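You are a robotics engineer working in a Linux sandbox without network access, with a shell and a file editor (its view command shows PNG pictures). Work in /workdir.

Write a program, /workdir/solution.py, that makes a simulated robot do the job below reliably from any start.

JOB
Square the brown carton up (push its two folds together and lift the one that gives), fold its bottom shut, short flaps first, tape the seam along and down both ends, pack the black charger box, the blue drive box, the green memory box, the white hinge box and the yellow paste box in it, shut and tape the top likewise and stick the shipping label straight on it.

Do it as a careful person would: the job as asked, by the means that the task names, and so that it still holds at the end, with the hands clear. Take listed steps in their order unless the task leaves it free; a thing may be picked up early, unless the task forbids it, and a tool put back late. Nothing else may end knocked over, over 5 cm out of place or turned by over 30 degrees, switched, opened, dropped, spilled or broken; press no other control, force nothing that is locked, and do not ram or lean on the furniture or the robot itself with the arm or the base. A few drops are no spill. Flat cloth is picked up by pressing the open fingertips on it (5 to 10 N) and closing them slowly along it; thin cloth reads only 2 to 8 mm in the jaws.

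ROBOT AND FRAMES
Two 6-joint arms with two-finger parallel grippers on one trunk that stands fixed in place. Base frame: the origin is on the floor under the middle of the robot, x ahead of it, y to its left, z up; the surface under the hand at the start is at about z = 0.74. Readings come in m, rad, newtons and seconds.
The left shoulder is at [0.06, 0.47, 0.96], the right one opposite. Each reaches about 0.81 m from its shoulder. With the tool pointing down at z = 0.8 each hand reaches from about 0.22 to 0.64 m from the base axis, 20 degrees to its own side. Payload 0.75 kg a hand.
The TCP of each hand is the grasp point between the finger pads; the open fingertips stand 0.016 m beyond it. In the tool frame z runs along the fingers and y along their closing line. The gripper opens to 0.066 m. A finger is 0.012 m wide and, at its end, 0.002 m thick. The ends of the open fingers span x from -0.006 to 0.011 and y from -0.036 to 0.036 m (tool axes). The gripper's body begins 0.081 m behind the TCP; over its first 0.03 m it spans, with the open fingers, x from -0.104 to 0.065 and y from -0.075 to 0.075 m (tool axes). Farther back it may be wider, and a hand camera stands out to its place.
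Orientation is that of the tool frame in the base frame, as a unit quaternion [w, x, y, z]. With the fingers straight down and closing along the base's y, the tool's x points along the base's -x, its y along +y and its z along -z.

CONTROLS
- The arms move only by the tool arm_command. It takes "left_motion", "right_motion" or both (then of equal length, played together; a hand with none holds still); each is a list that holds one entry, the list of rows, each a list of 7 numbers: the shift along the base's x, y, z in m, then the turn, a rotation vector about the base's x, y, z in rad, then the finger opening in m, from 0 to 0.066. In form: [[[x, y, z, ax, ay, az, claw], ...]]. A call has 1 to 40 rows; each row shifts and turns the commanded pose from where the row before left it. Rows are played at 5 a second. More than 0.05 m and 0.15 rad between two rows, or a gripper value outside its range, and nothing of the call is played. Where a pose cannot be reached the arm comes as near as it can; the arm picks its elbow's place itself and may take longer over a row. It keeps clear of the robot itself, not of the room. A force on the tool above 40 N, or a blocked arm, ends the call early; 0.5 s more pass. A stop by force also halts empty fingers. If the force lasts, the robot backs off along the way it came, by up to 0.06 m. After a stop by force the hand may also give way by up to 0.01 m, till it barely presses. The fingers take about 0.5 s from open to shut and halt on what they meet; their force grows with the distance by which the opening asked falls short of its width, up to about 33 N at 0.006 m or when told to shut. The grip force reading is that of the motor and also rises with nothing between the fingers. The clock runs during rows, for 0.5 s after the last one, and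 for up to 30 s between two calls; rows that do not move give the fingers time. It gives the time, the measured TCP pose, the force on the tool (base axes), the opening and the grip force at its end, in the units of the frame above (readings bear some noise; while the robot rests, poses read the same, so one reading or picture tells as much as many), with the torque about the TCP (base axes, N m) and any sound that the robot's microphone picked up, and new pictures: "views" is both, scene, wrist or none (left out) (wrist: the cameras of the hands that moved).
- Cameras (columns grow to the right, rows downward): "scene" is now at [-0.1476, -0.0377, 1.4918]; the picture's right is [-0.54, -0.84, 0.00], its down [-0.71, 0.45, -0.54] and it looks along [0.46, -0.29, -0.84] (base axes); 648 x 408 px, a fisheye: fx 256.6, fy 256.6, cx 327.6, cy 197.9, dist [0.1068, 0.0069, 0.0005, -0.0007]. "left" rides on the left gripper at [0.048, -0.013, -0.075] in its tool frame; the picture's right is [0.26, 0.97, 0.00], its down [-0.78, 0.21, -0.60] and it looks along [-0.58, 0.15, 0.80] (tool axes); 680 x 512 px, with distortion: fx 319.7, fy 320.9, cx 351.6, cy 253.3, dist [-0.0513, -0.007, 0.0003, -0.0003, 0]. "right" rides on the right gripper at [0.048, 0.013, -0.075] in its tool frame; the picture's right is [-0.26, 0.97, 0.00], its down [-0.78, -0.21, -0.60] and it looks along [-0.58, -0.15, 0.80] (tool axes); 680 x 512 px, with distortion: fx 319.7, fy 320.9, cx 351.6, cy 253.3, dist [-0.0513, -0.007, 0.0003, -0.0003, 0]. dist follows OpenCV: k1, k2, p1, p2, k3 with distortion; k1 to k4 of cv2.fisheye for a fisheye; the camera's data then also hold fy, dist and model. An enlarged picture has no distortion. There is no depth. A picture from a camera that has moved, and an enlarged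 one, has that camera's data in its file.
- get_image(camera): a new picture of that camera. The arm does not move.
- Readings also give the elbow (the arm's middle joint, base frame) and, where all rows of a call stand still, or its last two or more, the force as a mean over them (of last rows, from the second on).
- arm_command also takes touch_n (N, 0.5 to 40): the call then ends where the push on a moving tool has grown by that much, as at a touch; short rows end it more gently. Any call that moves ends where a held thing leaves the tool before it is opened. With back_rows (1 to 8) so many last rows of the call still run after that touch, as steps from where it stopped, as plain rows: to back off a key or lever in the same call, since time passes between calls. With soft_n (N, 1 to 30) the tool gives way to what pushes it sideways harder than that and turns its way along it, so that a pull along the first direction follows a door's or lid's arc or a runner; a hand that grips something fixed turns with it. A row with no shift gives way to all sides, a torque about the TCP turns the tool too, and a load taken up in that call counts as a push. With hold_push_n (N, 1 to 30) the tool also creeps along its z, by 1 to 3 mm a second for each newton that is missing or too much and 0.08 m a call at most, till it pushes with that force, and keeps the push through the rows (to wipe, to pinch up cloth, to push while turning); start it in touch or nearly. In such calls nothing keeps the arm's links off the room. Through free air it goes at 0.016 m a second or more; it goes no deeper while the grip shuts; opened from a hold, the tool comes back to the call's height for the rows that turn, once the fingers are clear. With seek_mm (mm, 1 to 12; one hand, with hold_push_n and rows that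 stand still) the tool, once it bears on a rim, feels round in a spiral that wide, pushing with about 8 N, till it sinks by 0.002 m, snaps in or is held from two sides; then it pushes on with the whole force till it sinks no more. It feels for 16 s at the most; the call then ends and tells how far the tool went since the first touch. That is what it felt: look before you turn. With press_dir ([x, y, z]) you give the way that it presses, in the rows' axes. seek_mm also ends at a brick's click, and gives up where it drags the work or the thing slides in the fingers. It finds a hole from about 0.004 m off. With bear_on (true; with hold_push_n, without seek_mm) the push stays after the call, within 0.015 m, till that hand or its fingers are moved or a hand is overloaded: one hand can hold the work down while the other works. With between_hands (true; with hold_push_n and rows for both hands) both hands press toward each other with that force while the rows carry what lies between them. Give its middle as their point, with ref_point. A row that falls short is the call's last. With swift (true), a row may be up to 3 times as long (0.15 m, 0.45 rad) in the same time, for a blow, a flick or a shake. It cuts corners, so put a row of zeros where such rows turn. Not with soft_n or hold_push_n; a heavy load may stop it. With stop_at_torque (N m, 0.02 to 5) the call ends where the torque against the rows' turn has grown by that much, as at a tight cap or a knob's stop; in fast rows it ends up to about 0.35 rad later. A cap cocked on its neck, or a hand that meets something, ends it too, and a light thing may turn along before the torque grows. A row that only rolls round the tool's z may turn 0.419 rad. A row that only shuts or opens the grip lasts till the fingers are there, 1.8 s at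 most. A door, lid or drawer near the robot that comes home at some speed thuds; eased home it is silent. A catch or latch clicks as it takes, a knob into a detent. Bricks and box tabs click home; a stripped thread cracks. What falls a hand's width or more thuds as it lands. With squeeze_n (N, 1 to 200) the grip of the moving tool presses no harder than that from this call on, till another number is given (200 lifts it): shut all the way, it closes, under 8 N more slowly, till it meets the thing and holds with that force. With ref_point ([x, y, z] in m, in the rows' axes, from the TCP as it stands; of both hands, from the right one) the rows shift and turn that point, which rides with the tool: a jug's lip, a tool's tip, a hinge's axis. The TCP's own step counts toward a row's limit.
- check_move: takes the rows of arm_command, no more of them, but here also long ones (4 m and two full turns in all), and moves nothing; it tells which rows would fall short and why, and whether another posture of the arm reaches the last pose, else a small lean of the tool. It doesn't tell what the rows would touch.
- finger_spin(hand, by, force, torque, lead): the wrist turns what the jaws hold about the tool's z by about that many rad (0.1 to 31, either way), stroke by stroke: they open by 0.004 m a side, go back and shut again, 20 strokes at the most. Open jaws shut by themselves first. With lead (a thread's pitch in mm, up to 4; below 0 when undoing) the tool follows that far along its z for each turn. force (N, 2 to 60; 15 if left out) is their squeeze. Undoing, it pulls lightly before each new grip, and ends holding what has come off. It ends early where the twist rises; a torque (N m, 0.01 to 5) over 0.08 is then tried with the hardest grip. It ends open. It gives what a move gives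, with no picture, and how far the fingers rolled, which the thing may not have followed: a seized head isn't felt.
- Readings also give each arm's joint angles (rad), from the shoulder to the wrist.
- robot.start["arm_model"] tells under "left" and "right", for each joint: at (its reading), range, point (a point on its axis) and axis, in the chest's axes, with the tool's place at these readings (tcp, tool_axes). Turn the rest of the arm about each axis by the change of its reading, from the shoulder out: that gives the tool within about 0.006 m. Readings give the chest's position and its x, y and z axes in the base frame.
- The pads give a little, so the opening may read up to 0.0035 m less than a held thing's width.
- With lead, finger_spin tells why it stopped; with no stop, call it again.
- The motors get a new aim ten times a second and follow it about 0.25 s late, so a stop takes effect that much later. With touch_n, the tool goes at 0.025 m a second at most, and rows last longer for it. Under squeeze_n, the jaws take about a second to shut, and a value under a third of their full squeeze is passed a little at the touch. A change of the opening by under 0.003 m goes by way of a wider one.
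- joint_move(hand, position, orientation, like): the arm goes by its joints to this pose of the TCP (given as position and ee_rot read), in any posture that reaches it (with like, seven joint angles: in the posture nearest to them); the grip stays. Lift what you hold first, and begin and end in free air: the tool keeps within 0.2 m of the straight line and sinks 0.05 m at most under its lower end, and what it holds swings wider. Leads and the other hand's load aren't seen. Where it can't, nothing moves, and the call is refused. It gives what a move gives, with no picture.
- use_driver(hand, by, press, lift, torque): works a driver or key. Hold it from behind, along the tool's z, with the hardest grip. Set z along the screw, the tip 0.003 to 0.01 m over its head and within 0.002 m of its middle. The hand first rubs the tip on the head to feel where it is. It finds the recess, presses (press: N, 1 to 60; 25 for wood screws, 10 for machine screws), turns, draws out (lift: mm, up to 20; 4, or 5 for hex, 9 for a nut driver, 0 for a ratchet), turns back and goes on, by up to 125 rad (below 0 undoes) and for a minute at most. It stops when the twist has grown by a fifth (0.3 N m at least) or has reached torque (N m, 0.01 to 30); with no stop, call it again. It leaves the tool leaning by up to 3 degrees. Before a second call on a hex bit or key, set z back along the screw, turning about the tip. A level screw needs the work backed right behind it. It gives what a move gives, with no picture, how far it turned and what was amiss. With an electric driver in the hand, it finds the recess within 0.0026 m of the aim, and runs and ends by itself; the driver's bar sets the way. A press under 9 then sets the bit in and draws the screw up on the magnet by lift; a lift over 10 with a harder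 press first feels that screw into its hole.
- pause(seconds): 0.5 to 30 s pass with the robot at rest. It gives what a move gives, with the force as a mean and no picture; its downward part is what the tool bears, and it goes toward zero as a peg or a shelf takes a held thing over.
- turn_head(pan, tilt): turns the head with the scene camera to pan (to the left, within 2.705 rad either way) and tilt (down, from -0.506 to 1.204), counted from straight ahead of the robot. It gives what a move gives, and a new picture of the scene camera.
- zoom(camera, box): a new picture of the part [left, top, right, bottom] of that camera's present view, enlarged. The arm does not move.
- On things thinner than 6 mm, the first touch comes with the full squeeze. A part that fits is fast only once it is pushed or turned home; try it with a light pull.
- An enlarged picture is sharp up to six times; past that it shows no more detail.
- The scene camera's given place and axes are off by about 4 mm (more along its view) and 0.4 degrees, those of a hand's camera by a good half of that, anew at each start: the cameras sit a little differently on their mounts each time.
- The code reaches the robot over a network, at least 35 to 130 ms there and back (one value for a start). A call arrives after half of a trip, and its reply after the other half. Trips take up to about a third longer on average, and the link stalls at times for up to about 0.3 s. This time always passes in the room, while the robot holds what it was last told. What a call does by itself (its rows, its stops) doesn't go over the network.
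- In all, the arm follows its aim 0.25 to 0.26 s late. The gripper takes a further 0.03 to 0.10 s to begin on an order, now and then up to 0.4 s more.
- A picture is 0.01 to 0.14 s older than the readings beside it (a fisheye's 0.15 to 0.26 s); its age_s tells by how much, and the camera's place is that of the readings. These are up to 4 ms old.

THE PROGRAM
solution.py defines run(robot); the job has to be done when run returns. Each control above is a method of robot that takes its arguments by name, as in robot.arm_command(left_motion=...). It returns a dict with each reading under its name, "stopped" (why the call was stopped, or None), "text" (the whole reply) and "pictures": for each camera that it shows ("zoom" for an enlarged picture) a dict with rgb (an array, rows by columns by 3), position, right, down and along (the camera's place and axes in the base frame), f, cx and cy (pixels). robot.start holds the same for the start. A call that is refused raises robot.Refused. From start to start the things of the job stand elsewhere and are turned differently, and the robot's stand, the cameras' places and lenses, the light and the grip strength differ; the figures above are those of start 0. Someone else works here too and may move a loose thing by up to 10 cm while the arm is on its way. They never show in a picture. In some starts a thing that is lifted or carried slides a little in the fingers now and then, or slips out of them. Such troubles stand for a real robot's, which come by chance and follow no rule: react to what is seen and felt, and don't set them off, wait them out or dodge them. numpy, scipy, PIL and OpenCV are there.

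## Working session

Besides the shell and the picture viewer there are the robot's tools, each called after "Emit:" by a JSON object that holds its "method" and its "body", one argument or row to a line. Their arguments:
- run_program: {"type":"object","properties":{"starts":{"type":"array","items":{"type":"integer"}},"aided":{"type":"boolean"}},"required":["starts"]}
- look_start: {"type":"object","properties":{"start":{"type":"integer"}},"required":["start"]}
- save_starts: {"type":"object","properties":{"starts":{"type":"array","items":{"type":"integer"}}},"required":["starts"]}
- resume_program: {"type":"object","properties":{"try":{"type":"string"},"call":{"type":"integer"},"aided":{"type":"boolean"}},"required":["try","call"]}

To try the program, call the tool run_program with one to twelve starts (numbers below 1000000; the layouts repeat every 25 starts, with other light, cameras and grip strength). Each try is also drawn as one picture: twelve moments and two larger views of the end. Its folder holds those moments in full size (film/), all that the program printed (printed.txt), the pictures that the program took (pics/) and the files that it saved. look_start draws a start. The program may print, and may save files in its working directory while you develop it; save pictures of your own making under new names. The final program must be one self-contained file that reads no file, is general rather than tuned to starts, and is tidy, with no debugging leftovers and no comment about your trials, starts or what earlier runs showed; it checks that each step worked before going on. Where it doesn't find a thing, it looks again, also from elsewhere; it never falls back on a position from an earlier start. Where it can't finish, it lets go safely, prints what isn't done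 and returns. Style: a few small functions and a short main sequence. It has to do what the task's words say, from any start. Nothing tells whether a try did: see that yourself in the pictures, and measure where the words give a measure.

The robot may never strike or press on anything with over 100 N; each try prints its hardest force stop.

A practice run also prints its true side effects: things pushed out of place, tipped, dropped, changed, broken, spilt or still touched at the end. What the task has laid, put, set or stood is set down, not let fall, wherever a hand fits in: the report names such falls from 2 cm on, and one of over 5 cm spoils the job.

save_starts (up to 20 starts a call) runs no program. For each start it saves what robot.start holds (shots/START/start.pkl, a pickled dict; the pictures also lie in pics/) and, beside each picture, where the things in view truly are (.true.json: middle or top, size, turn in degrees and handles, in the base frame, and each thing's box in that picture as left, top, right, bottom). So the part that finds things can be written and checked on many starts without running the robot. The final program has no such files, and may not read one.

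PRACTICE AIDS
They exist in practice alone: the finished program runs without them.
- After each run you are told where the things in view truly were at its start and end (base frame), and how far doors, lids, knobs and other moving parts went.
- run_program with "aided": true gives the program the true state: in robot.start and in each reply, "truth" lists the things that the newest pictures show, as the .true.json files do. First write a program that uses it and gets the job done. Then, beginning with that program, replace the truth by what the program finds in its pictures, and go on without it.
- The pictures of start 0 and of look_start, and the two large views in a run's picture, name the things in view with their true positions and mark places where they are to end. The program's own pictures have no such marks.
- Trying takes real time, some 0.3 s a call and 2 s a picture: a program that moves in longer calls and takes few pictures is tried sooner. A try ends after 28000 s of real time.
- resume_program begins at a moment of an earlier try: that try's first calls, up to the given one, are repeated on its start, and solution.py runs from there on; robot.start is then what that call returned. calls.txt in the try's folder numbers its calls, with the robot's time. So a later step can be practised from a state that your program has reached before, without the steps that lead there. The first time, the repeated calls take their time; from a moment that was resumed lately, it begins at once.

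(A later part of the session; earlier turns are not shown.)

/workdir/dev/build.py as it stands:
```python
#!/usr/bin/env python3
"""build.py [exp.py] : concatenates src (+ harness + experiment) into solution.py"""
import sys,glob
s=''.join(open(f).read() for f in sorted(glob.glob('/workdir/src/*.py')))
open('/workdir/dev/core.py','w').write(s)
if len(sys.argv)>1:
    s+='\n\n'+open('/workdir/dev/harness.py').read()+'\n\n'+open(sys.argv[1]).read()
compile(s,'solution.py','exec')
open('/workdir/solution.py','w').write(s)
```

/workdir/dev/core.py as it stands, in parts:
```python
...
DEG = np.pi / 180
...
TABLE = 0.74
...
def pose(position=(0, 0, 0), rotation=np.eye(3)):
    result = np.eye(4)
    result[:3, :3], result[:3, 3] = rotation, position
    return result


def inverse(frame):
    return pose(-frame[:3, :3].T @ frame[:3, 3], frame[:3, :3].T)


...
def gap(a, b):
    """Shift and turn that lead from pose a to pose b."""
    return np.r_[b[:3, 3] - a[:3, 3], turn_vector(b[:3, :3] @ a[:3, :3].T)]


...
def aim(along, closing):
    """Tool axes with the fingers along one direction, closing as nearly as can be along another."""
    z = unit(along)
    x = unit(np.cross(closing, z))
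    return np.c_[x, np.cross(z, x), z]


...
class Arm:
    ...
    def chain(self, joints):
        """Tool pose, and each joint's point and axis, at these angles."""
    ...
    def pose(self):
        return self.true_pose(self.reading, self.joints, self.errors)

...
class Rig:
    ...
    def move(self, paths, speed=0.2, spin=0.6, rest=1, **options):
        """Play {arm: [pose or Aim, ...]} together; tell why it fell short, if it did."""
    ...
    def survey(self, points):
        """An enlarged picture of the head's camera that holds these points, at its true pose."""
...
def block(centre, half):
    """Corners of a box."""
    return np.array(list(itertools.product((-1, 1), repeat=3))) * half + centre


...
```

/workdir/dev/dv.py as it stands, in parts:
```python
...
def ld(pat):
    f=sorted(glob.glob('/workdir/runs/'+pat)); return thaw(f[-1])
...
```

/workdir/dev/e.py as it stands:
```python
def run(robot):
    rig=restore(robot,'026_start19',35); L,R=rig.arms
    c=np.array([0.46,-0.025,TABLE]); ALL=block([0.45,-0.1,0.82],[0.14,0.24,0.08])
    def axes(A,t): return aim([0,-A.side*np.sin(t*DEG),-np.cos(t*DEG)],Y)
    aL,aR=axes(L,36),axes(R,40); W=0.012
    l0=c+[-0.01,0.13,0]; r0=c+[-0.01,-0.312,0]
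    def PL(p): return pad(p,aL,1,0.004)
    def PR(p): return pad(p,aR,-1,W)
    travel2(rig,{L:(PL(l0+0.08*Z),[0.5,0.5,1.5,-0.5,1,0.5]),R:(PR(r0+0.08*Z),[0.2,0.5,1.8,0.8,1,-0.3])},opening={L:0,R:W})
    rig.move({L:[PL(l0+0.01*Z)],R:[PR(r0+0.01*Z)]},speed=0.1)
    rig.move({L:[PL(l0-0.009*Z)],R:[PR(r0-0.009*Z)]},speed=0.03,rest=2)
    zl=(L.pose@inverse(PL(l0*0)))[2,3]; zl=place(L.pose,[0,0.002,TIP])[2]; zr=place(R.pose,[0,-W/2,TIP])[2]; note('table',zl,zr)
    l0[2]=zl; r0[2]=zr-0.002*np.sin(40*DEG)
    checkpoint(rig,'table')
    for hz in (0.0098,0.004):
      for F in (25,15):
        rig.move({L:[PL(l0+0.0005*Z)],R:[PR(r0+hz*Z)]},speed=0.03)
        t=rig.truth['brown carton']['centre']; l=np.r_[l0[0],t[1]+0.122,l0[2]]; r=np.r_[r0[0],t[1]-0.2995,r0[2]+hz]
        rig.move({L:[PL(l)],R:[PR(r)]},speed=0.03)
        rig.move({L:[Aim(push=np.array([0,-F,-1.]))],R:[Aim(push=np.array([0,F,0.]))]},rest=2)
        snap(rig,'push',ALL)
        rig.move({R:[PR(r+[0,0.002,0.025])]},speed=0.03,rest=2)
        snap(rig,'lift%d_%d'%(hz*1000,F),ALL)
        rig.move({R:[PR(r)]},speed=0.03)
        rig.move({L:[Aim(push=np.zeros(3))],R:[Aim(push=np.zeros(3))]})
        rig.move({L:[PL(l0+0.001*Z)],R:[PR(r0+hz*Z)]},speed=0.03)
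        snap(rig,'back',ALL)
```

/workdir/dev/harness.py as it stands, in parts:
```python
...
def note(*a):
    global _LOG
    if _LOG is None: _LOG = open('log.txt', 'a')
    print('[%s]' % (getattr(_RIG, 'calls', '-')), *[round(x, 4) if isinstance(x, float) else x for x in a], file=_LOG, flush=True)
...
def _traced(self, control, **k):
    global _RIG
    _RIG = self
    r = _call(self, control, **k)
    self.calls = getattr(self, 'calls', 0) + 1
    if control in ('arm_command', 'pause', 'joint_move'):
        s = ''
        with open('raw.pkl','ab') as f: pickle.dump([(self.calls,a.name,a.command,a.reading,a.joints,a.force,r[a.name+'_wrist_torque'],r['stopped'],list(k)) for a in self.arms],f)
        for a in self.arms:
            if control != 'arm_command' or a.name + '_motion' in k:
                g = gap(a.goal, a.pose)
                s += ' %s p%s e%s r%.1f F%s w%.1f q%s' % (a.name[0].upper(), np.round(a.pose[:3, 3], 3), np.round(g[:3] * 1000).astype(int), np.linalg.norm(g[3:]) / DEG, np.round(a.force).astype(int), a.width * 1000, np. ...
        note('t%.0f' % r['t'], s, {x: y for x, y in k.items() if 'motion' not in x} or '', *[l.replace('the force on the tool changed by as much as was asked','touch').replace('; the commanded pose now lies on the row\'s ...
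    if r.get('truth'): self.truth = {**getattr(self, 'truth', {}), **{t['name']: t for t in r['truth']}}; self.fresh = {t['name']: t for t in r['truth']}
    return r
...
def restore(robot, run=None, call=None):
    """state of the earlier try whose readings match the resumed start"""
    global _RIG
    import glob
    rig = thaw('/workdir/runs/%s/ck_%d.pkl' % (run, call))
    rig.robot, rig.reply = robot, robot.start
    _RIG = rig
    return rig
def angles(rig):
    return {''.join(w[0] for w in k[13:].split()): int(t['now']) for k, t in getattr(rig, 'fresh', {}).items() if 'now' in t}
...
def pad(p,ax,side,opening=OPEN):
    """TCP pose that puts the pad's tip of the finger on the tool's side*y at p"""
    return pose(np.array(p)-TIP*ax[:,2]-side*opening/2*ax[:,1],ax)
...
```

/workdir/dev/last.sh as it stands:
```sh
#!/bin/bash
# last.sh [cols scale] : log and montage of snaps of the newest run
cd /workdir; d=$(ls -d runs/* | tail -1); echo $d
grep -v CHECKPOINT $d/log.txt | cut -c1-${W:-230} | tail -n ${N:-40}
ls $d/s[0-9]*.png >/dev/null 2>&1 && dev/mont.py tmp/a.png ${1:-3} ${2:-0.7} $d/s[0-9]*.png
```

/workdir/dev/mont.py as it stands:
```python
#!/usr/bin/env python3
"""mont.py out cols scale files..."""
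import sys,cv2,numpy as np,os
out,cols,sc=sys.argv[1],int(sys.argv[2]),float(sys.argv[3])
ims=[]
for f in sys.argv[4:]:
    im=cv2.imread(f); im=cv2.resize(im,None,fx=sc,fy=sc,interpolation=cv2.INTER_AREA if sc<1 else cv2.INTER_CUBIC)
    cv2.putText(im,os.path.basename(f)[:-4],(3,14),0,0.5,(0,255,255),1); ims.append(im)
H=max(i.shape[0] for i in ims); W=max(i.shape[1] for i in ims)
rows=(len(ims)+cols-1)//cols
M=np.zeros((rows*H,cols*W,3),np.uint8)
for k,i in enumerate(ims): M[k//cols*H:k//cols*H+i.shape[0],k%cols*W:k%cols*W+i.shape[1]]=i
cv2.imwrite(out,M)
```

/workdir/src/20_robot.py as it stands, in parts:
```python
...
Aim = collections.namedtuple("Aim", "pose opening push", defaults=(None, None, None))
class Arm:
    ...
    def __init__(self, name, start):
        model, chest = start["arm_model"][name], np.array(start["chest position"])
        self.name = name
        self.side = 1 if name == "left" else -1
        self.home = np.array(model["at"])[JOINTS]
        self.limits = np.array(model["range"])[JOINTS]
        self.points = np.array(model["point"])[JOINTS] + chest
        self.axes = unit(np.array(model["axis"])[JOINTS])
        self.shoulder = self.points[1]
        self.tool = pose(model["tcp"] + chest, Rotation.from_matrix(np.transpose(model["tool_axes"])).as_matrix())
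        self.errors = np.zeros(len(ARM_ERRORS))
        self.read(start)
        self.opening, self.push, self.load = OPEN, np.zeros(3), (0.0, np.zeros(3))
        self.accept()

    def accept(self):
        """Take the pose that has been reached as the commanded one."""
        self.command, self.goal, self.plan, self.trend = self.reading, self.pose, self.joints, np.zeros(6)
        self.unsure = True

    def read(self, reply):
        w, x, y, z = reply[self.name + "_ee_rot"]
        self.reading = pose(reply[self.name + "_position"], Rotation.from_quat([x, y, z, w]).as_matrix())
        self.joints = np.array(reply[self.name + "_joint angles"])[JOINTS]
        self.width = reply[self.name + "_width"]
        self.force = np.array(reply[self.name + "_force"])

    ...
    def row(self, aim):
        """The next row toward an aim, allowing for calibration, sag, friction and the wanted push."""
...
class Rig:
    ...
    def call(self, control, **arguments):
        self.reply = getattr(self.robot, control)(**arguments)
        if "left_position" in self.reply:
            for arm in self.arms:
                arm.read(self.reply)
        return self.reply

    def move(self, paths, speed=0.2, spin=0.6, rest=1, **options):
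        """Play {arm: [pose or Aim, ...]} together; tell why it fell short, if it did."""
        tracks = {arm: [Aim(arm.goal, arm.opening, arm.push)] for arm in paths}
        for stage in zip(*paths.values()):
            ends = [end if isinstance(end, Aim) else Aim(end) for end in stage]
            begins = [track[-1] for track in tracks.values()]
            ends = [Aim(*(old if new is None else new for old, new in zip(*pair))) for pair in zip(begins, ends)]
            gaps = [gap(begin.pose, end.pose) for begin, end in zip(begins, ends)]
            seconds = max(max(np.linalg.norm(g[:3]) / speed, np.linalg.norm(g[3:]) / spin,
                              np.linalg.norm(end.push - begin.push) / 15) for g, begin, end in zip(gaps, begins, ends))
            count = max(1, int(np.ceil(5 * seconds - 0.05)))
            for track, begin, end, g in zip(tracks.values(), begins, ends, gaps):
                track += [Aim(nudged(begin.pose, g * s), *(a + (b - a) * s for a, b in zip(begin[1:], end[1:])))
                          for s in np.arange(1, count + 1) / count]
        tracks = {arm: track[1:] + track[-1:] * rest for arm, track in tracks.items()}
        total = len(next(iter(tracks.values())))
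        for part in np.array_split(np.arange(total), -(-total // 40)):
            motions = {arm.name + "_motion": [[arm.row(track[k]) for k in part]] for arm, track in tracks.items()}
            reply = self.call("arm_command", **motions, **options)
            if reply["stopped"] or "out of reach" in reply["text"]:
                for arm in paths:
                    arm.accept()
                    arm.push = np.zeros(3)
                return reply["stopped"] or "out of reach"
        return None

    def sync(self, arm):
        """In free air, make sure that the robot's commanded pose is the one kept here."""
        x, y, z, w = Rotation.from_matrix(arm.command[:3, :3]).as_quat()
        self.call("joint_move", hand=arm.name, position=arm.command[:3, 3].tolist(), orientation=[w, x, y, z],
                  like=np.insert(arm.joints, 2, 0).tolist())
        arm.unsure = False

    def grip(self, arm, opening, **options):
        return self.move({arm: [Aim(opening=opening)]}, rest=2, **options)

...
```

```bash
cd /workdir; N=60 dev/last.sh 6 0.4
```

```text
runs/027_start19
[35] travel left [0.519 0.582 1.629 0.894 0.739 0.009] 0.0
[35] travel right [-0.023  0.433  1.932  0.959  0.966 -0.54 ] 0.0001
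[36] t54  L p[0.45  0.113 0.834] e[0 0 0] r0.2 F[-3  2  0] w0.0 q[0.5 0.6 1.6 0.9 0.7 0. ] R p[ 0.449 -0.343  0.836] e[-1 -1  0] r0.2 F[1 0 2] w12.5 q[-0.   0.4  1.9  1.   1.  -0.5] 
[37] t55  L p[0.45  0.113 0.765] e[0 0 1] r0.2 F[-3  3  1] w0.0 q[ 0.5  0.7  1.6  1.   0.6 -0.2] R p[ 0.457 -0.341  0.782] e[ 7  1 16] r1.5 F[-12  -3  29] w12.5 q[-0.   0.6  1.9  1.1  0.9 -0.7] 
[38] t56  L p[0.448 0.113 0.753] e[-2  0  8] r0.5 F[ 0  0 -1] w0.0 q[ 0.5  0.8  1.6  1.1  0.6 -0.2] R p[ 0.464 -0.34   0.784] e[14  3 37] r2.8 F[2 0 2] w12.5 q[-0.   0.6  1.9  1.1  0.9 -0.7]  stops so far: 1, the hardest at 40 N s
[38] table 0.7392 0.7676
[39] t58  L p[0.453 0.111 0.759] e[ 3 -2  5] r0.7 F[ 1  0 -3] w0.0 q[ 0.5  0.8  1.6  1.1  0.6 -0.2] R p[ 0.451 -0.342  0.798] e[1 1 6] r0.9 F[ 4  0 -4] w12.5 q[-0.   0.5  1.9  1.   0.9 -0.7]  stops so far: 1, the hardest at 40 N
[40] t60  L p[0.456 0.103 0.763] e[ 6 -2 10] r1.3 F[-3  2  0] w0.0 q[ 0.5  0.8  1.6  1.   0.6 -0.2] R p[ 0.451 -0.331  0.799] e[ 1 -1  6] r0.7 F[ 1  0 -2] w12.5 q[ 0.   0.5  1.9  1.   0.9 -0.6]  stops so far: 1, the hardest at 40 
[41] t62  L p[0.4   0.042 0.771] e[-50 -63  18] r7.6 F[-2  1  0] w0.0 q[ 0.7  0.8  1.6  1.1  0.6 -0.2] R p[ 0.424 -0.271  0.803] e[-26  59  11] r7.9 F[ 0 -1 -2] w12.5 q[ 0.2  0.5  1.9  1.1  0.9 -0.6]  stops so far: 1, the hardest 
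[42] snap push ([0.46, -0.025, 0.742], -90.0, 0, [0.24, 0.101, 0.004]) {'lbf': 0, 'lw': 2, 'fbf': 0, 'bw': 178, 'rbf': 0, 'bbf': 0, 'btf': 0, 'ltf': 0}
[43] t64  R p[ 0.422 -0.268  0.827] e[-28  60   9] r7.9 F[ 4  0 -3] w12.5 q[ 0.2  0.5  1.9  1.   0.9 -0.6]  stops so far: 1, the hardest at 40 N
[44] snap lift9_25 ([0.46, -0.025, 0.742], -90.0, 0, [0.24, 0.101, 0.004]) {'lbf': 0, 'lw': 2, 'fbf': 0, 'bw': 178, 'rbf': 0, 'bbf': 0, 'ltf': 0, 'btf': 0}
[45] t66  R p[ 0.422 -0.27   0.801] e[-28  60   9] r8.4 F[-3  0  2] w12.5 q[ 0.2  0.5  1.9  1.1  0.9 -0.6]  stops so far: 1, the hardest at 40 N
[46] t69  L p[0.456 0.096 0.768] e[ 6 -9 15] r1.7 F[ 2 -1  0] w0.0 q[ 0.5  0.8  1.6  1.   0.6 -0.2] R p[ 0.45  -0.33   0.796] e[0 0 4] r0.3 F[0 0 1] w12.5 q[ 0.   0.5  1.9  1.   0.9 -0.6]  stops so far: 1, the hardest at 40 N
[47] t71  L p[0.455 0.108 0.77 ] e[ 5 -5 16] r1.7 F[ 4 -3 -3] w0.0 q[ 0.5  0.7  1.6  1.1  0.6 -0.2] R p[ 0.451 -0.342  0.796] e[1 0 4] r0.5 F[0 1 0] w12.5 q[-0.   0.5  1.9  1.   0.9 -0.7]  stops so far: 1, the hardest at 40 N
[48] snap back ([0.46, -0.025, 0.742], -90.0, 0, [0.24, 0.101, 0.004]) {'lw': 2, 'lbf': 0, 'bw': 178, 'ltf': 0, 'rbf': 0, 'fbf': 0, 'ftf': 0}
[49] t72  L p[0.455 0.108 0.77 ] e[ 5 -4 16] r1.8 F[ 2 -1 -1] w0.0 q[ 0.5  0.7  1.6  1.1  0.6 -0.2] R p[ 0.451 -0.343  0.796] e[1 0 4] r0.5 F[1 1 0] w12.5 q[-0.   0.5  1.9  1.   0.9 -0.7]  stops so far: 1, the hardest at 40 N
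[50] t73  L p[0.458 0.101 0.77 ] e[ 8 -4 16] r1.9 F[-4  2  1] w0.0 q[ 0.5  0.7  1.6  1.   0.6 -0.2] R p[ 0.45  -0.33   0.797] e[0 0 4] r0.6 F[-1 -1  1] w12.5 q[ 0.   0.5  1.9  1.   0.9 -0.6]  stops so far: 1, the hardest at 40 N
[51] t75  L p[0.425 0.065 0.772] e[-25 -40  19] r4.5 F[-1  2  1] w0.0 q[ 0.6  0.7  1.6  1.1  0.6 -0.2] R p[ 0.435 -0.294  0.798] e[-15  36   6] r4.5 F[-1  0  0] w12.5 q[ 0.1  0.5  1.9  1.1  0.9 -0.6]  stops so far: 1, the hardest 
[52] snap push ([0.46, -0.025, 0.742], -90.0, 0, [0.24, 0.101, 0.004]) {'lw': 2, 'lbf': 0, 'bw': 178, 'rbf': 0, 'fbf': 0, 'bbf': 0, 'ltf': 0, 'btf': 0}
[53] t78  R p[ 0.435 -0.291  0.825] e[-15  37   8] r4.8 F[ 2  0 -2] w12.5 q[ 0.1  0.5  1.9  1.   0.9 -0.6]  stops so far: 1, the hardest at 40 N
[54] snap lift9_15 ([0.46, -0.025, 0.742], -90.0, 0, [0.24, 0.101, 0.004]) {'lw': 2, 'lbf': 0, 'bw': 178, 'fbf': 0, 'rbf': 0, 'bbf': 0, 'ltf': 0, 'ftf': 0}
[55] t80  R p[ 0.435 -0.293  0.801] e[-15  37   8] r5.2 F[-1  0  1] w12.5 q[ 0.1  0.5  1.9  1.1  0.9 -0.6]  stops so far: 1, the hardest at 40 N
[56] t81  L p[0.456 0.095 0.771] e[ 6 -9 18] r2.1 F[0 0 1] w0.0 q[ 0.5  0.7  1.6  1.   0.6 -0.2] R p[ 0.451 -0.329  0.797] e[1 1 5] r0.7 F[-2  0  1] w12.5 q[ 0.   0.5  1.9  1.   0.9 -0.6]  stops so far: 1, the hardest at 40 N
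[57] t83  L p[0.456 0.108 0.77 ] e[ 6 -5 15] r1.6 F[ 4 -2 -2] w0.0 q[ 0.5  0.7  1.6  1.   0.6 -0.2] R p[ 0.45  -0.342  0.796] e[0 0 4] r0.4 F[1 0 0] w12.5 q[-0.   0.5  1.9  1.   0.9 -0.7]  stops so far: 1, the hardest at 40 N
[58] snap back ([0.46, -0.025, 0.742], -90.0, 0, [0.24, 0.101, 0.004]) {'lw': 2, 'bw': 178, 'ltf': 0, 'lbf': 0, 'rbf': 0, 'ftf': 0, 'fbf': 0}
[59] t84  L p[0.456 0.108 0.77 ] e[ 6 -5 16] r1.7 F[ 4 -4 -2] w0.0 q[ 0.5  0.7  1.6  1.1  0.6 -0.2] R p[ 0.449 -0.342  0.792] e[-1  0  6] r0.3 F[-3  0  2] w12.5 q[-0.   0.5  1.9  1.   0.9 -0.7]  stops so far: 1, the hardest at 40 
[60] t86  L p[0.458 0.102 0.77 ] e[ 8 -2 17] r1.7 F[-5  2  1] w0.0 q[ 0.5  0.7  1.6  1.   0.6 -0.2] R p[ 0.45  -0.33   0.792] e[0 0 5] r0.5 F[-2  0  2] w12.5 q[ 0.   0.5  1.9  1.1  0.9 -0.7]  stops so far: 1, the hardest at 40 N
[61] t88  L p[0.401 0.042 0.775] e[-49 -63  22] r7.6 F[-1  1  1] w0.0 q[ 0.7  0.7  1.6  1.1  0.6 -0.2] R p[ 0.424 -0.269  0.795] e[-26  61   9] r8.2 F[-4 -1  2] w12.5 q[ 0.2  0.5  1.9  1.1  0.9 -0.6]  stops so far: 1, the hardest 
[62] snap push ([0.46, -0.025, 0.742], -90.0, 0, [0.24, 0.101, 0.004]) {'lbf': 0, 'lw': 2, 'bw': 178, 'rbf': 0, 'fbf': 0, 'bbf': 0, 'btf': 0, 'ltf': 0}
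[63] t90  R p[ 0.425 -0.268  0.82 ] e[-25  60   9] r7.9 F[ 2  0 -2] w12.5 q[ 0.2  0.5  1.9  1.   0.9 -0.6]  stops so far: 1, the hardest at 40 N
[64] snap lift4_25 ([0.46, -0.025, 0.742], -90.0, 0, [0.24, 0.101, 0.004]) {'lbf': 0, 'lw': 2, 'fbf': 0, 'bw': 178, 'rbf': 0, 'bbf': 0, 'ltf': 0, 'btf': 0}
[65] t92  R p[ 0.424 -0.27   0.797] e[-26  60  10] r8.5 F[-2  0  3] w12.5 q[ 0.2  0.5  1.9  1.1  0.9 -0.7]  stops so far: 1, the hardest at 40 N
[66] t95  L p[0.456 0.095 0.772] e[  6 -10  19] r2.0 F[-1 -1  1] w0.0 q[ 0.5  0.7  1.6  1.   0.6 -0.2] R p[ 0.452 -0.33   0.792] e[2 0 5] r0.8 F[-1 -1  0] w12.5 q[ 0.   0.5  1.9  1.   0.9 -0.7]  stops so far: 1, the hardest at 40 
[67] t97  L p[0.455 0.108 0.77 ] e[ 5 -5 16] r1.5 F[ 4 -3 -2] w0.0 q[ 0.5  0.7  1.6  1.1  0.6 -0.2] R p[ 0.453 -0.342  0.791] e[3 0 5] r0.9 F[0 1 0] w12.5 q[-0.   0.5  1.9  1.   0.9 -0.7]  stops so far: 1, the hardest at 40 N
[68] snap back ([0.46, -0.025, 0.742], -90.0, 0, [0.24, 0.101, 0.004]) {'lw': 2, 'bw': 178, 'lbf': 0, 'ltf': 0, 'rbf': 0, 'fbf': 0, 'ftf': 0}
[69] t98  L p[0.455 0.109 0.77 ] e[ 5 -4 16] r1.8 F[ 3 -2 -2] w0.0 q[ 0.5  0.7  1.6  1.1  0.6 -0.2] R p[ 0.453 -0.342  0.791] e[3 0 5] r0.7 F[0 1 0] w12.5 q[-0.   0.5  1.9  1.   0.9 -0.7]  stops so far: 1, the hardest at 40 N
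[70] t100  L p[0.458 0.102 0.77 ] e[ 8 -3 17] r1.7 F[-4  2  1] w0.0 q[ 0.5  0.7  1.6  1.   0.6 -0.2] R p[ 0.452 -0.33   0.792] e[2 0 6] r0.7 F[-2 -1  0] w12.5 q[ 0.   0.5  1.9  1.1  0.9 -0.7]  stops so far: 1, the hardest at 40 N
[71] t102  L p[0.424 0.064 0.773] e[-26 -41  20] r4.7 F[0 1 1] w0.0 q[ 0.6  0.7  1.6  1.1  0.6 -0.2] R p[ 0.437 -0.293  0.794] e[-13  37   7] r4.6 F[-2  0  0] w12.5 q[ 0.1  0.5  1.9  1.1  0.9 -0.6]  stops so far: 1, the hardest at
[72] snap push ([0.46, -0.025, 0.742], -90.0, 0, [0.24, 0.101, 0.004]) {'lw': 2, 'lbf': 0, 'bw': 178, 'rbf': 0, 'fbf': 0, 'bbf': 0, 'ltf': 0, 'btf': 0}
[73] t104  R p[ 0.437 -0.292  0.821] e[-13  36  10] r4.7 F[ 4  0 -3] w12.5 q[ 0.1  0.5  1.9  1.   0.9 -0.6]  stops so far: 1, the hardest at 40 N
[74] snap lift4_15 ([0.46, -0.025, 0.742], -90.0, 0, [0.24, 0.101, 0.004]) {'lw': 2, 'lbf': 0, 'bw': 178, 'fbf': 0, 'rbf': 0, 'bbf': 0, 'ltf': 0, 'btf': 0}
[75] t106  R p[ 0.436 -0.294  0.795] e[-14  37   9] r5.2 F[-2  0  1] w12.5 q[ 0.1  0.5  1.9  1.1  0.9 -0.7]  stops so far: 1, the hardest at 40 N
[76] t108  L p[0.455 0.096 0.771] e[ 5 -8 18] r1.8 F[-2  1  2] w0.0 q[ 0.5  0.7  1.6  1.   0.6 -0.2] R p[ 0.452 -0.33   0.793] e[2 0 6] r0.7 F[-2  0  1] w12.5 q[ 0.   0.5  1.9  1.1  0.9 -0.7]  stops so far: 1, the hardest at 40 N
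[77] t109  L p[0.455 0.108 0.77 ] e[ 5 -4 16] r1.6 F[ 4 -2 -2] w0.0 q[ 0.5  0.7  1.6  1.1  0.6 -0.2] R p[ 0.453 -0.342  0.792] e[3 0 6] r0.9 F[0 1 1] w12.5 q[-0.   0.5  1.9  1.   0.9 -0.7]  stops so far: 1, the hardest at 40 N
[78] snap back ([0.46, -0.025, 0.742], -90.0, 0, [0.24, 0.101, 0.004]) {'lw': 2, 'bw': 178, 'lbf': 0, 'ltf': 0, 'rbf': 0, 'fbf': 0, 'ftf': 0}
```

```bash
cd /workdir; python3 - <<'E'
s=open('src/20_robot.py').read()
s=s.replace('''        self.accept()

    def accept(self):
        """Take the pose that has been reached as the commanded one."""
        self.command, self.goal, self.plan, self.trend = self.reading, self.pose, self.joints, np.zeros(6)
        self.unsure = True
''','''        self.command, self.goal, self.plan, self.trend = self.reading, self.pose, self.joints, np.zeros(6)
''')
s=s.replace('''                for arm in paths:
                    arm.accept()
                    arm.push = np.zeros(3)
''','''                for arm in paths:
                    self.sync(arm)
''')
a=s.index('    def sync(self'); b=s.index('    def grip(self')
s=s[:a]+'''    def sync(self, arm):
        """Tell the arm to stay where it is, so that the robot's commanded pose is the one kept here."""
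        arm.command, arm.plan, arm.trend = arm.reading, arm.joints, np.zeros(6)
        arm.row(Aim(arm.pose, arm.opening, np.zeros(3)))
        x, y, z, w = Rotation.from_matrix(arm.command[:3, :3]).as_quat()
        self.call("joint_move", hand=arm.name, position=arm.command[:3, 3].tolist(), orientation=[w, x, y, z],
                  like=np.insert(arm.joints, 2, 0).tolist())

'''+s[b:]
open('src/20_robot.py','w').write(s)
s=open('dev/harness.py').read()
s=s.replace("if 'motion' not in x} or ''","if 'motion' not in x and control!='joint_move'} or ''")
s=s.replace("(t:|left_|right_|chest|head|left joints|right joints)","(t:|left_|right_|chest|head|left joints|right joints|stops so far)")
s=s.replace(" q%s' % (a.name[0].upper()"," %s' % (a.name[0].upper()").replace("np.round(a.joints, 1))","np.round(a.joints, 1) if control!='arm_command' or len(k[a.name+'_motion'][0])>14 else '')")
open('dev/harness.py','w').write(s)
E
sed -i 's/axes(R,40); W=0.012/axes(R,22); W=0.03/; s/np.sin(40\*DEG)/np.sin(22*DEG)/' dev/e.py; python3 dev/build.py dev/e.py
```

```text
(no output)
```

Emit:
{"method": "resume_program", "body": {
  "try": "026_start19",
  "call": 35,
  "aided": true
}}

```text
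start 19: the program ran to its end; ended at 110 s after 47 calls; force stops 0; side effects: none; picture: runs/028_start19/film.png
truly, at the start (base frame, m): brown carton middle [0.46, -0.025, 0.742], turned -90.0 degrees; black charger box middle [0.313, 0.214, 0.758], turned -87.0 degrees; brown carton inside top [0.415, -0.025, 0.833], turned -90.0 degrees; blue drive box middle [0.425, 0.274, 0.751], turned 50.0 degrees; green memory box middle [0.642, 0.118, 0.749], turned -72.0 degrees; white hinge box middle [0.668, -0.095, 0.754], turned 164.0 degrees; yellow paste box middle [0.648, -0.287, 0.751], turned -82.0 degrees; shipping label middle [0.558, 0.25, 0.815], turned -90.0 degrees; brown carton back bottom flap middle [0.364, -0.205, 0.752], turned to 0.0 degrees (shut 90.0, open 0.0); label feeder middle [0.581, 0.25, 0.777], turned -90.0 degrees; brown carton back wall middle [0.46, -0.205, 0.752], turned to 178.0 degrees (shut 90.0, open 0.0); brown carton front bottom flap middle [0.364, -0.025, 0.742], turned to 0.0 degrees (shut 90.0, open 0.0); brown carton left bottom flap middle [0.368, 0.005, 0.749], turned to 0.0 degrees (shut 90.0, open 0.0); lithium cell middle [0.396, 0.393, 0.755], turned 90.0 degrees; lithium cell middle [0.434, 0.393, 0.755], turned -90.0 degrees; brown carton left wall middle [0.46, 0.005, 0.749], turned to 2.0 degrees (shut 90.0, open 0.0)
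truly, at the end (base frame, m): brown carton middle [0.459, -0.019, 0.742], turned -89.0 degrees; black charger box middle [0.313, 0.214, 0.758], turned -87.0 degrees; brown carton inside top [0.414, -0.02, 0.833], turned -89.0 degrees; blue drive box middle [0.425, 0.274, 0.751], turned 50.0 degrees; green memory box middle [0.642, 0.118, 0.749], turned -72.0 degrees; white hinge box middle [0.668, -0.095, 0.754], turned 164.0 degrees; yellow paste box middle [0.648, -0.287, 0.751], turned -82.0 degrees; shipping label middle [0.558, 0.25, 0.815], turned -90.0 degrees; brown carton right wall middle [0.461, -0.229, 0.745], turned to 2.0 degrees (shut 90.0, open 0.0); brown carton left wall middle [0.459, 0.011, 0.749], turned to 2.0 degrees (shut 90.0, open 0.0); brown carton back wall middle [0.461, -0.199, 0.752], turned to 178.0 degrees (shut 90.0, open 0.0); brown carton right bottom flap middle [0.369, -0.23, 0.745], turned to -0.0 degrees (shut 90.0, open 0.0); brown carton left bottom flap middle [0.366, 0.01, 0.749], turned to 0.0 degrees (shut 90.0, open 0.0); red tape gun middle [0.454, -0.466, 0.769], turned 10.0 degrees; brown carton right top flap middle [0.553, -0.228, 0.745], turned to -0.0 degrees (shut 90.0, open 0.0); brown carton left top flap middle [0.551, 0.012, 0.749], turned to 0.0 degrees (shut 90.0, open 0.0)
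truly, parts that move: brown carton back bottom flap turns from 90 (shut) to 0 (open) degrees: 0 at the start, 0 to 0 on the way, 0 at the end; brown carton back wall turns from 90 (shut) to 0 (open) degrees: 178 at the start, 169.9 to 178 on the way, 178 at the end; brown carton front bottom flap turns from 90 (shut) to 0 (open) degrees: 0 at the start, 0 to 0 on the way, 0 at the end; brown carton left bottom flap turns from 90 (shut) to 0 (open) degrees: 0 at the start, 0 to 0 on the way, 0 at the end; brown carton left wall turns from 90 (shut) to 0 (open) degrees: 2 at the start, 2 to 10.1 on the way, 2 at the end; brown carton right wall turns from 90 (shut) to 0 (open) degrees: 2 at the start, 2 to 10.1 on the way, 2 at the end; brown carton right bottom flap turns from 90 (shut) to 0 (open) degrees: -0 at the start, -0 to -0 on the way, -0 at the end; brown carton left top flap turns from 90 (shut) to 0 (open) degrees: 0 at the start, 0 to 0 on the way, 0 at the end
ck table 38
```

```bash
cd /workdir; W=150 N=60 dev/last.sh 6 0.4
```

```text
runs/028_start19
[35] travel left [0.519 0.582 1.629 0.894 0.739 0.009] 0.0
[35] travel right [ 0.148  0.364  1.889  0.582  0.855 -0.107] 0.0
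[36] t54  L p[0.45  0.113 0.834] e[0 0 0] r0.3 F[-4  2  0] w0.0  R p[ 0.45  -0.329  0.841] e[0 0 1] r0.5 F[2 0 2] w30.4  
[37] t55  L p[0.449 0.113 0.764] e[-1  0  0] r0.3 F[-3  3  1] w0.0  R p[ 0.448 -0.328  0.769] e[-2  1 -1] r0.6 F[ 0 -1  1] w30.4  
[38] t57  L p[0.45  0.112 0.75 ] e[ 0 -1  5] r0.3 F[-6  5  8] w0.0  R p[ 0.446 -0.329  0.757] e[-4  0  6] r1.1 F[-14  -6  20] w29.9  
[38] table 0.7363 0.7369
[39] t59  L p[0.45  0.113 0.752] e[0 0 1] r0.1 F[ 4 -3 -4] w0.0  R p[ 0.449 -0.329  0.766] e[-1  0  0] r0.1 F[ 3  1 -3] w29.8  
[40] t60  L p[0.451 0.106 0.751] e[1 1 1] r0.1 F[-3  3  2] w0.0  R p[ 0.449 -0.32   0.767] e[-1 -3  0] r0.3 F[-4 -2  2] w30.0  
[41] t63  L p[0.451 0.106 0.751] e[1 1 1] r0.3 F[-1  0  2] w0.0  R p[ 0.45  -0.319  0.767] e[ 0 -2  0] r0.8 F[1 0 0] w45.4   stopped in row 11 (left h
[42] t64  L p[0.452 0.106 0.751] e[1 0 0] r0.5 F[1 0 0] w0.0 [ 0.5  0.8  1.6  1.   0.6 -0.2] R p[ 0.45  -0.319  0.766] e[ 0 -2  0] r0.8 F[ 0 -1  0] w3
[43] t65  L p[0.452 0.106 0.751] e[1 0 0] r0.5 F[2 0 0] w0.0 [ 0.5  0.8  1.6  1.   0.6 -0.2] R p[ 0.449 -0.319  0.766] e[-1  0  0] r0.2 F[-4 -1  1] w3
[44] snap push ([0.459, -0.023, 0.742], -89.0, 0, [0.24, 0.101, 0.004]) {'rw': 2, 'lw': 2, 'bw': 178, 'rbf': 0, 'lbf': 0, 'ltf': 0, 'bbf': 0}
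[45] t67  R p[ 0.45  -0.315  0.792] e[ 0 -1  1] r0.1 F[ 1  0 -1] w30.5  
[46] snap lift9_25 ([0.459, -0.023, 0.742], -89.0, 0, [0.24, 0.101, 0.004]) {'rw': 2, 'lw': 2, 'bw': 178, 'rbf': 0, 'lbf': 0, 'ltf': 0, 'bbf': 0}
[47] t69  R p[ 0.45  -0.317  0.767] e[0 0 1] r0.2 F[0 0 2] w30.5  
[48] t70  L p[0.452 0.106 0.751] e[1 0 0] r0.6 F[0 0 0] w0.0  R p[ 0.449 -0.317  0.767] e[-1  0  1] r0.2 F[-1  0  1] w30.5  
[49] t71  L p[0.449 0.112 0.752] e[-1 -1  0] r0.1 F[ 4 -2 -2] w0.0  R p[ 0.449 -0.329  0.766] e[-1  0  0] r0.2 F[ 4  1 -3] w30.5  
[50] snap back ([0.459, -0.024, 0.742], -89.0, 0, [0.24, 0.101, 0.004]) {'rw': 2, 'lw': 2, 'bw': 178, 'rbf': 0, 'lbf': 0, 'ltf': 0, 'bbf': 0}
[51] t72  L p[0.449 0.113 0.751] e[-1  0  0] r0.1 F[ 1  0 -2] w0.0  R p[ 0.449 -0.329  0.767] e[-1  0  0] r0.2 F[ 4  0 -2] w30.5  
[52] t74  L p[0.452 0.108 0.751] e[2 2 0] r0.4 F[-5  3  4] w0.0  R p[ 0.451 -0.318  0.767] e[ 1 -2  0] r0.3 F[-3 -2  1] w30.5  
[53] t76  L p[0.452 0.108 0.751] e[2 2 0] r0.4 F[-2 20  6] w0.0  R p[ 0.448 -0.314  0.766] e[-2  1  0] r0.8 F[ -3 -16   2] w32.4  
[54] snap push ([0.459, -0.02, 0.743], -89.0, 1, [0.24, 0.101, 0.004]) {'rw': 2, 'lw': 2, 'bw': 178, 'rbf': 0, 'lbf': 0, 'ltf': 0, 'bbf': 0}
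[55] t78  R p[ 0.447 -0.312  0.791] e[-3  1  0] r1.0 F[  0 -15   0] w32.4  
[56] snap lift9_15 ([0.459, -0.02, 0.743], -90.0, 1, [0.24, 0.101, 0.004]) {'rw': 10, 'lw': 10, 'bw': 169, 'rbf': 0, 'lbf': 0, 'ltf': 0, 'bbf': 0, 'bt
[57] t80  R p[ 0.448 -0.315  0.766] e[-2  1  0] r1.6 F[  1 -16   2] w32.8  
[58] t82  L p[0.453 0.106 0.751] e[3 1 1] r0.4 F[-1  3  2] w0.0  R p[ 0.449 -0.318  0.765] e[-1 -3 -1] r0.2 F[-2 -1  1] w30.6  
[59] t84  L p[0.449 0.112 0.752] e[-1  0  0] r0.2 F[ 5 -2 -3] w0.0  R p[ 0.449 -0.329  0.768] e[-1  1  1] r0.2 F[ 4  1 -2] w30.1  
[60] snap back ([0.46, -0.022, 0.742], -89.0, 0, [0.24, 0.101, 0.004]) {'rw': 2, 'lw': 2, 'bw': 178, 'rbf': 0, 'lbf': 0, 'ltf': 0, 'bbf': 0}
[61] t85  L p[0.448 0.112 0.752] e[-2 -1  1] r0.3 F[ 3 -2 -2] w0.0  R p[ 0.449 -0.329  0.761] e[-1  0  1] r0.2 F[-1  0  1] w30.1  
[62] t86  L p[0.45  0.11  0.751] e[0 2 0] r0.2 F[-4  4  3] w0.0  R p[ 0.451 -0.315  0.761] e[ 1 -1  1] r0.5 F[-3 -2  1] w30.4  
[63] t89  L p[0.45  0.109 0.751] e[0 2 0] r0.4 F[-2  1  4] w0.0  R p[ 0.45  -0.314  0.76 ] e[0 0 0] r0.8 F[ 1 -3  0] w30.9   stopped in row 11 (left h
[64] t90  L p[0.45  0.11  0.751] e[0 0 0] r0.3 F[-2  1  1] w0.0 [ 0.5  0.8  1.6  1.   0.6 -0.2] R p[ 0.45  -0.314  0.76 ] e[0 0 0] r0.8 F[0 0 0] w30.6
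[65] t91  L p[0.45  0.11  0.751] e[0 0 0] r0.4 F[-2  1  2] w0.0 [ 0.5  0.8  1.6  1.   0.6 -0.2] R p[ 0.449 -0.314  0.76 ] e[-1  0  0] r0.3 F[-1 -1 -1]
[66] snap push ([0.459, -0.02, 0.742], -89.0, 0, [0.24, 0.101, 0.004]) {'rw': 2, 'lw': 2, 'bw': 178, 'rbf': 0, 'lbf': 0, 'ltf': 0, 'bbf': 0}
[67] t93  R p[ 0.45  -0.314  0.784] e[ 0 -2 -2] r0.4 F[ 4 -1 -4] w30.6  
[68] snap lift4_25 ([0.459, -0.019, 0.748], -89.0, 3, [0.24, 0.101, 0.004]) {'rw': 2, 'lw': 2, 'bw': 178, 'rbf': 0, 'lbf': 0, 'ltf': 0, 'bbf': 0}
[69] t95  R p[ 0.449 -0.315  0.761] e[-1 -1  0] r0.3 F[ 0 -1  2] w30.4  
[70] t96  L p[0.452 0.11  0.751] e[2 1 0] r0.4 F[ 1 -1  0] w0.0  R p[ 0.449 -0.315  0.761] e[-1 -1  0] r0.3 F[0 1 2] w30.4  
[71] t98  L p[0.449 0.112 0.751] e[-1 -1  0] r0.3 F[ 4 -2 -3] w0.0  R p[ 0.451 -0.329  0.761] e[1 0 0] r0.5 F[ 4  1 -3] w30.4  
[72] snap back ([0.459, -0.019, 0.742], -90.0, 0, [0.24, 0.101, 0.004]) {'rw': 2, 'lw': 2, 'bw': 178, 'rbf': 0, 'lbf': 0, 'ltf': 0, 'bbf': 0}
[73] t99  L p[0.449 0.112 0.752] e[-1 -1  1] r0.2 F[ 3 -2 -2] w0.0  R p[ 0.451 -0.329  0.761] e[1 0 0] r0.5 F[ 2  1 -2] w30.4  
[74] t100  L p[0.451 0.111 0.751] e[1 1 1] r0.1 F[-5  3  2] w0.0  R p[ 0.451 -0.313  0.76 ] e[ 1 -2 -1] r0.3 F[-4 -2  1] w30.6  
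[75] t102  L p[0.451 0.111 0.751] e[1 0 0] r0.3 F[ 1 18  5] w0.0  R p[ 0.45  -0.311  0.76 ] e[ 0  0 -1] r0.4 F[ -2 -17   4] w32.6  
[76] snap push ([0.459, -0.018, 0.742], -90.0, 0, [0.24, 0.101, 0.004]) {'rw': 2, 'lw': 2, 'bw': 178, 'rbf': 0, 'lbf': 0, 'ltf': 0, 'bbf': 0, 'btf': 0
[77] t105  R p[ 0.448 -0.31   0.785] e[-2 -2 -1] r0.9 F[  0 -16  -2] w32.7  
[78] snap lift4_15 ([0.458, -0.018, 0.749], -90.0, 3, [0.24, 0.101, 0.004]) {'rw': 2, 'lw': 2, 'bw': 178, 'rbf': 0, 'lbf': 0, 'ltf': 0, 'bbf': 0, 'btf
[79] t107  R p[ 0.449 -0.311  0.76 ] e[-1  0 -1] r1.4 F[ -2 -18   4] w33.0  
[80] t109  L p[0.451 0.11  0.751] e[1 0 0] r0.2 F[-4  3  1] w0.0  R p[ 0.451 -0.313  0.76 ] e[ 1 -2 -1] r0.2 F[-4 -1  1] w31.0  
[81] t110  L p[0.449 0.112 0.751] e[-1 -1  0] r0.3 F[ 4 -2 -3] w0.0  R p[ 0.451 -0.329  0.761] e[1 0 0] r0.1 F[ 4  1 -3] w30.5  
[82] snap back ([0.459, -0.019, 0.742], -89.0, 0, [0.24, 0.101, 0.004]) {'rw': 2, 'lw': 2, 'bw': 178, 'rbf': 0, 'lbf': 0, 'ltf': 0, 'bbf': 0}
```

```bash
cd /workdir; grep -n "stopped" runs/028_start19/log.txt | cut -c100-500
```

```text
-2  0] r0.8 F[1 0 0] w45.4   stopped in row 11 (left hand): the arm was blocked (hand on something outside); the commanded pose is now the measured one
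 0] r0.8 F[ 1 -3  0] w30.9   stopped in row 11 (left hand): the arm was blocked (hand on something outside); the commanded pose is now the measured one
```

```bash
cd /workdir; cat > dev/e.py <<'E'
def run(robot):
    rig=restore(robot,'028_start19',38); L,R=rig.arms
    c=np.array([0.46,-0.025,TABLE]); ALL=block([0.45,-0.1,0.82],[0.14,0.24,0.08])
    def axes(A,t): return aim([0,-A.side*np.sin(t*DEG),-np.cos(t*DEG)],Y)
    aL,aR=axes(L,36),axes(R,22); W=0.03
    l0=c+[-0.01,0.13,0]; r0=c+[-0.01,-0.312,0]
    def PL(p): return pad(p,aL,1,0.004)
    def PR(p): return pad(p,aR,-1,W)
    l0[2]=0.7363; r0[2]=0.7369-0.002*np.sin(22*DEG)
    y=-0.025
    for hl,hz,F in [(0,0.0098,6),(0,0.0098,9),(0,0.0098,12),(0,0.008,12),(0,0.0065,12),(0,0.0115,12),(0,0.013,12),(0.002,0.0098,12),(0.002,0.004,12),(0.002,0.004,17),(0,0.008,17),(0,0.0115,17),(0,0.0098,20)]:
        l=np.r_[l0[0],y+0.126,l0[2]+hl]; r=np.r_[r0[0],y-0.302,r0[2]+hz]
        rig.move({L:[PL(l+0.01*Y),PL(l)],R:[PR(r-0.012*Y),PR(r)]},speed=0.03)
        rig.move({L:[Aim(push=np.array([0,-F,0.]))],R:[Aim(push=np.array([0,F,0.]))]},rest=1)
        h0=(L.pose@inverse(PL(l)))[2,3]; hL=gap(PL(l),L.pose)[2]; hR=gap(PR(r),R.pose)[2]
        why=rig.move({R:[PR(r+[0,0.004,0.04])]},speed=0.04,rest=1)
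        rig.survey(ALL); note('RESULT',hl,hz,F,round(hL*1000,1),round(hR*1000,1),angles(rig).get('lw'),rig.truth['brown carton']['tilt'],why)
        rig.move({R:[PR(r)]},speed=0.06)
        rig.move({L:[Aim(push=np.zeros(3)),PL(l+0.01*Y)],R:[Aim(push=np.zeros(3)),PR(r-0.012*Y)]},speed=0.05)
        rig.survey(ALL); y=rig.truth['brown carton']['centre'][1]
E
python3 dev/build.py dev/e.py
```

```text
(no output)
```

Emit:
{"method": "resume_program", "body": {
  "try": "028_start19",
  "call": 38,
  "aided": true
}}

```text
start 19: the program ran to its end; ended at 178 s after 91 calls; force stops 0; side effects: none; picture: runs/029_start19/film.png
truly, at the start (base frame, m): brown carton middle [0.46, -0.025, 0.742], turned -90.0 degrees; black charger box middle [0.313, 0.214, 0.758], turned -87.0 degrees; brown carton inside top [0.415, -0.025, 0.833], turned -90.0 degrees; blue drive box middle [0.425, 0.274, 0.751], turned 50.0 degrees; green memory box middle [0.642, 0.118, 0.749], turned -72.0 degrees; white hinge box middle [0.668, -0.095, 0.754], turned 164.0 degrees; yellow paste box middle [0.648, -0.287, 0.751], turned -82.0 degrees; shipping label middle [0.558, 0.25, 0.815], turned -90.0 degrees; brown carton back bottom flap middle [0.364, -0.205, 0.752], turned to 0.0 degrees (shut 90.0, open 0.0); label feeder middle [0.581, 0.25, 0.777], turned -90.0 degrees; brown carton back wall middle [0.46, -0.205, 0.752], turned to 178.0 degrees (shut 90.0, open 0.0); brown carton front bottom flap middle [0.364, -0.025, 0.742], turned to 0.0 degrees (shut 90.0, open 0.0); brown carton left bottom flap middle [0.368, 0.005, 0.749], turned to 0.0 degrees (shut 90.0, open 0.0); lithium cell middle [0.396, 0.393, 0.755], turned 90.0 degrees; lithium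 cell middle [0.434, 0.393, 0.755], turned -90.0 degrees; brown carton left wall middle [0.46, 0.005, 0.749], turned to 2.0 degrees (shut 90.0, open 0.0)
truly, at the end (base frame, m): brown carton middle [0.446, -0.035, 0.742], turned -89.0 degrees; black charger box middle [0.313, 0.214, 0.758], turned -87.0 degrees; brown carton inside top [0.401, -0.036, 0.833], turned -89.0 degrees; blue drive box middle [0.425, 0.274, 0.751], turned 50.0 degrees; green memory box middle [0.642, 0.118, 0.749], turned -72.0 degrees; white hinge box middle [0.668, -0.095, 0.754], turned 164.0 degrees; yellow paste box middle [0.648, -0.287, 0.751], turned -82.0 degrees; shipping label middle [0.558, 0.25, 0.815], turned -90.0 degrees; brown carton right wall middle [0.449, -0.245, 0.745], turned to 2.0 degrees (shut 90.0, open 0.0); brown carton left wall middle [0.446, -0.005, 0.749], turned to 2.0 degrees (shut 90.0, open 0.0); red tape gun middle [0.454, -0.466, 0.769], turned 10.0 degrees; brown carton back wall middle [0.449, -0.215, 0.752], turned to 178.0 degrees (shut 90.0, open 0.0); brown carton right top flap middle [0.542, -0.243, 0.745], turned to -0.0 degrees (shut 90.0, open 0.0); brown carton right bottom flap middle [0.357, -0.246, 0.745], turned to -0.0 degrees (shut 90.0, open 0.0); brown carton left top flap middle [0.538, -0.003, 0.749], turned to 0.0 degrees (shut 90.0, open 0.0); brown carton left bottom flap middle [0.353, -0.006, 0.749], turned to 0.0 degrees (shut 90.0, open 0.0)
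truly, parts that move: brown carton back bottom flap turns from 90 (shut) to 0 (open) degrees: 0 at the start, 0 to 0 on the way, 0 at the end; brown carton back wall turns from 90 (shut) to 0 (open) degrees: 178 at the start, 164.5 to 178 on the way, 178 at the end; brown carton front bottom flap turns from 90 (shut) to 0 (open) degrees: 0 at the start, 0 to 0 on the way, 0 at the end; brown carton left bottom flap turns from 90 (shut) to 0 (open) degrees: 0 at the start, 0 to 0 on the way, 0 at the end; brown carton left wall turns from 90 (shut) to 0 (open) degrees: 2 at the start, 2 to 15.5 on the way, 2 at the end; brown carton right wall turns from 90 (shut) to 0 (open) degrees: 2 at the start, 2 to 15.5 on the way, 2 at the end; brown carton right bottom flap turns from 90 (shut) to 0 (open) degrees: -0 at the start, -0 to -0 on the way, -0 at the end; brown carton left top flap turns from 90 (shut) to 0 (open) degrees: 0 at the start, 0 to 0 on the way, 0 at the end
```

```bash
cd /workdir; grep -E "RESULT|stopped" runs/029*/log.txt | cut -c1-220
```

```text
[42] RESULT 0 0.0098 6 0.4 0.5 2 5 None
[49] RESULT 0 0.0098 9 0.5 1.1 2 5 None
[56] RESULT 0 0.0098 12 0.3 1.6 14 0 None
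[63] RESULT 0 0.008 12 0.6 2.0 14 0 None
[70] RESULT 0 0.0065 12 0.4 1.3 2 5 None
[77] RESULT 0 0.0115 12 0.9 0.9 15 0 None
[84] RESULT 0 0.013 12 2.8 2.2 2 0 None
[91] RESULT 0.002 0.0098 12 0.6 2.1 14 0 None
[98] RESULT 0.002 0.004 12 0.7 1.6 15 0 None
[105] RESULT 0.002 0.004 17 0.7 0.4 15 0 None
[112] RESULT 0 0.008 17 0.1 0.7 14 0 None
[119] RESULT 0 0.0115 17 0.0 1.0 15 0 None
[126] RESULT 0 0.0098 20 0.2 0.6 15 0 None
```

```bash
cd /workdir
python3 - <<'E'
import sys; sys.path.insert(0,'/workdir/dev')
from dv import *
for run in ('026_start19','026_start1'):
  rig=ld(run+'/ck_35.pkl')
  for A in rig.arms:
    T,p,a=A.chain(np.zeros(6)); print(np.round(T,4)[:3].tolist()); print(np.round(p-A.shoulder,4).tolist()); print(np.round(a,3).tolist()); print(gap(A.chain(A.joints)[0],A.reading))
E
```

```text
[[1.0, 0.001, -0.0008, 0.1193], [-0.001, 1.0, 0.0001, 0.47], [0.0008, -0.0001, 1.0, 1.7598]]
[[0.0, 0.0, -0.0481], [0.0, 0.0, 0.0], [0.0595, -0.0, 0.3], [0.0595, 0.0, 0.5], [0.0595, -0.0, 0.6], [0.0595, 0.0, 0.7049]]
[[0.0, 0.0, -1.0], [0.0, 1.0, 0.0], [0.0, 1.0, 0.0], [0.0, -0.0, -1.0], [0.0, 1.0, -0.0], [-0.0, -0.0, -1.0]]
[ 0.     0.     0.     0.    -0.001 -0.001]
[[1.0, -0.0009, -0.0008, 0.1194], [0.0009, 1.0, -0.0001, -0.4701], [0.0008, 0.0001, 1.0, 1.7597]]
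[[0.0, 0.0, -0.048], [0.0, 0.0, 0.0], [0.0595, -0.0, 0.3], [0.0595, -0.0, 0.5001], [0.0596, -0.0, 0.6], [0.0595, -0.0001, 0.7047]]
[[0.0, 0.0, 1.0], [-0.0, 1.0, 0.0], [-0.0, 1.0, -0.0], [-0.0, -0.0, 1.0], [-0.0, 1.0, 0.0], [0.0, -0.0, 1.0]]
[ 0.001  0.     0.    -0.    -0.003  0.   ]
[[1.0, 0.0006, -0.001, 0.1193], [-0.0006, 1.0, -0.0, 0.4698], [0.001, 0.0, 1.0, 1.7598]]
[[0.0, 0.0, -0.0481], [0.0, 0.0, 0.0], [0.0595, 0.0, 0.3], [0.0596, -0.0, 0.5], [0.0595, -0.0, 0.6001], [0.0596, -0.0, 0.7048]]
[[0.0, 0.0, -1.0], [-0.0, 1.0, 0.0], [-0.0, 1.0, -0.0], [0.0, 0.0, -1.0], [-0.0, 1.0, 0.0], [0.0, 0.0, -1.0]]
[-0.     0.    -0.     0.002  0.002  0.002]
[[1.0, -0.0009, -0.0008, 0.1195], [0.0009, 1.0, -0.0, -0.4701], [0.0008, 0.0, 1.0, 1.7598]]
[[0.0, 0.0, -0.048], [0.0, 0.0, 0.0], [0.0596, 0.0, 0.3], [0.0596, -0.0, 0.5], [0.0596, 0.0, 0.6], [0.0597, 0.0, 0.7048]]
[[0.0, 0.0, 1.0], [-0.0, 1.0, 0.0], [-0.0, 1.0, -0.0], [-0.0, 0.0, 1.0], [0.0, 1.0, 0.0], [-0.0, -0.0, 1.0]]
[-0.     0.     0.    -0.    -0.001  0.001]
```

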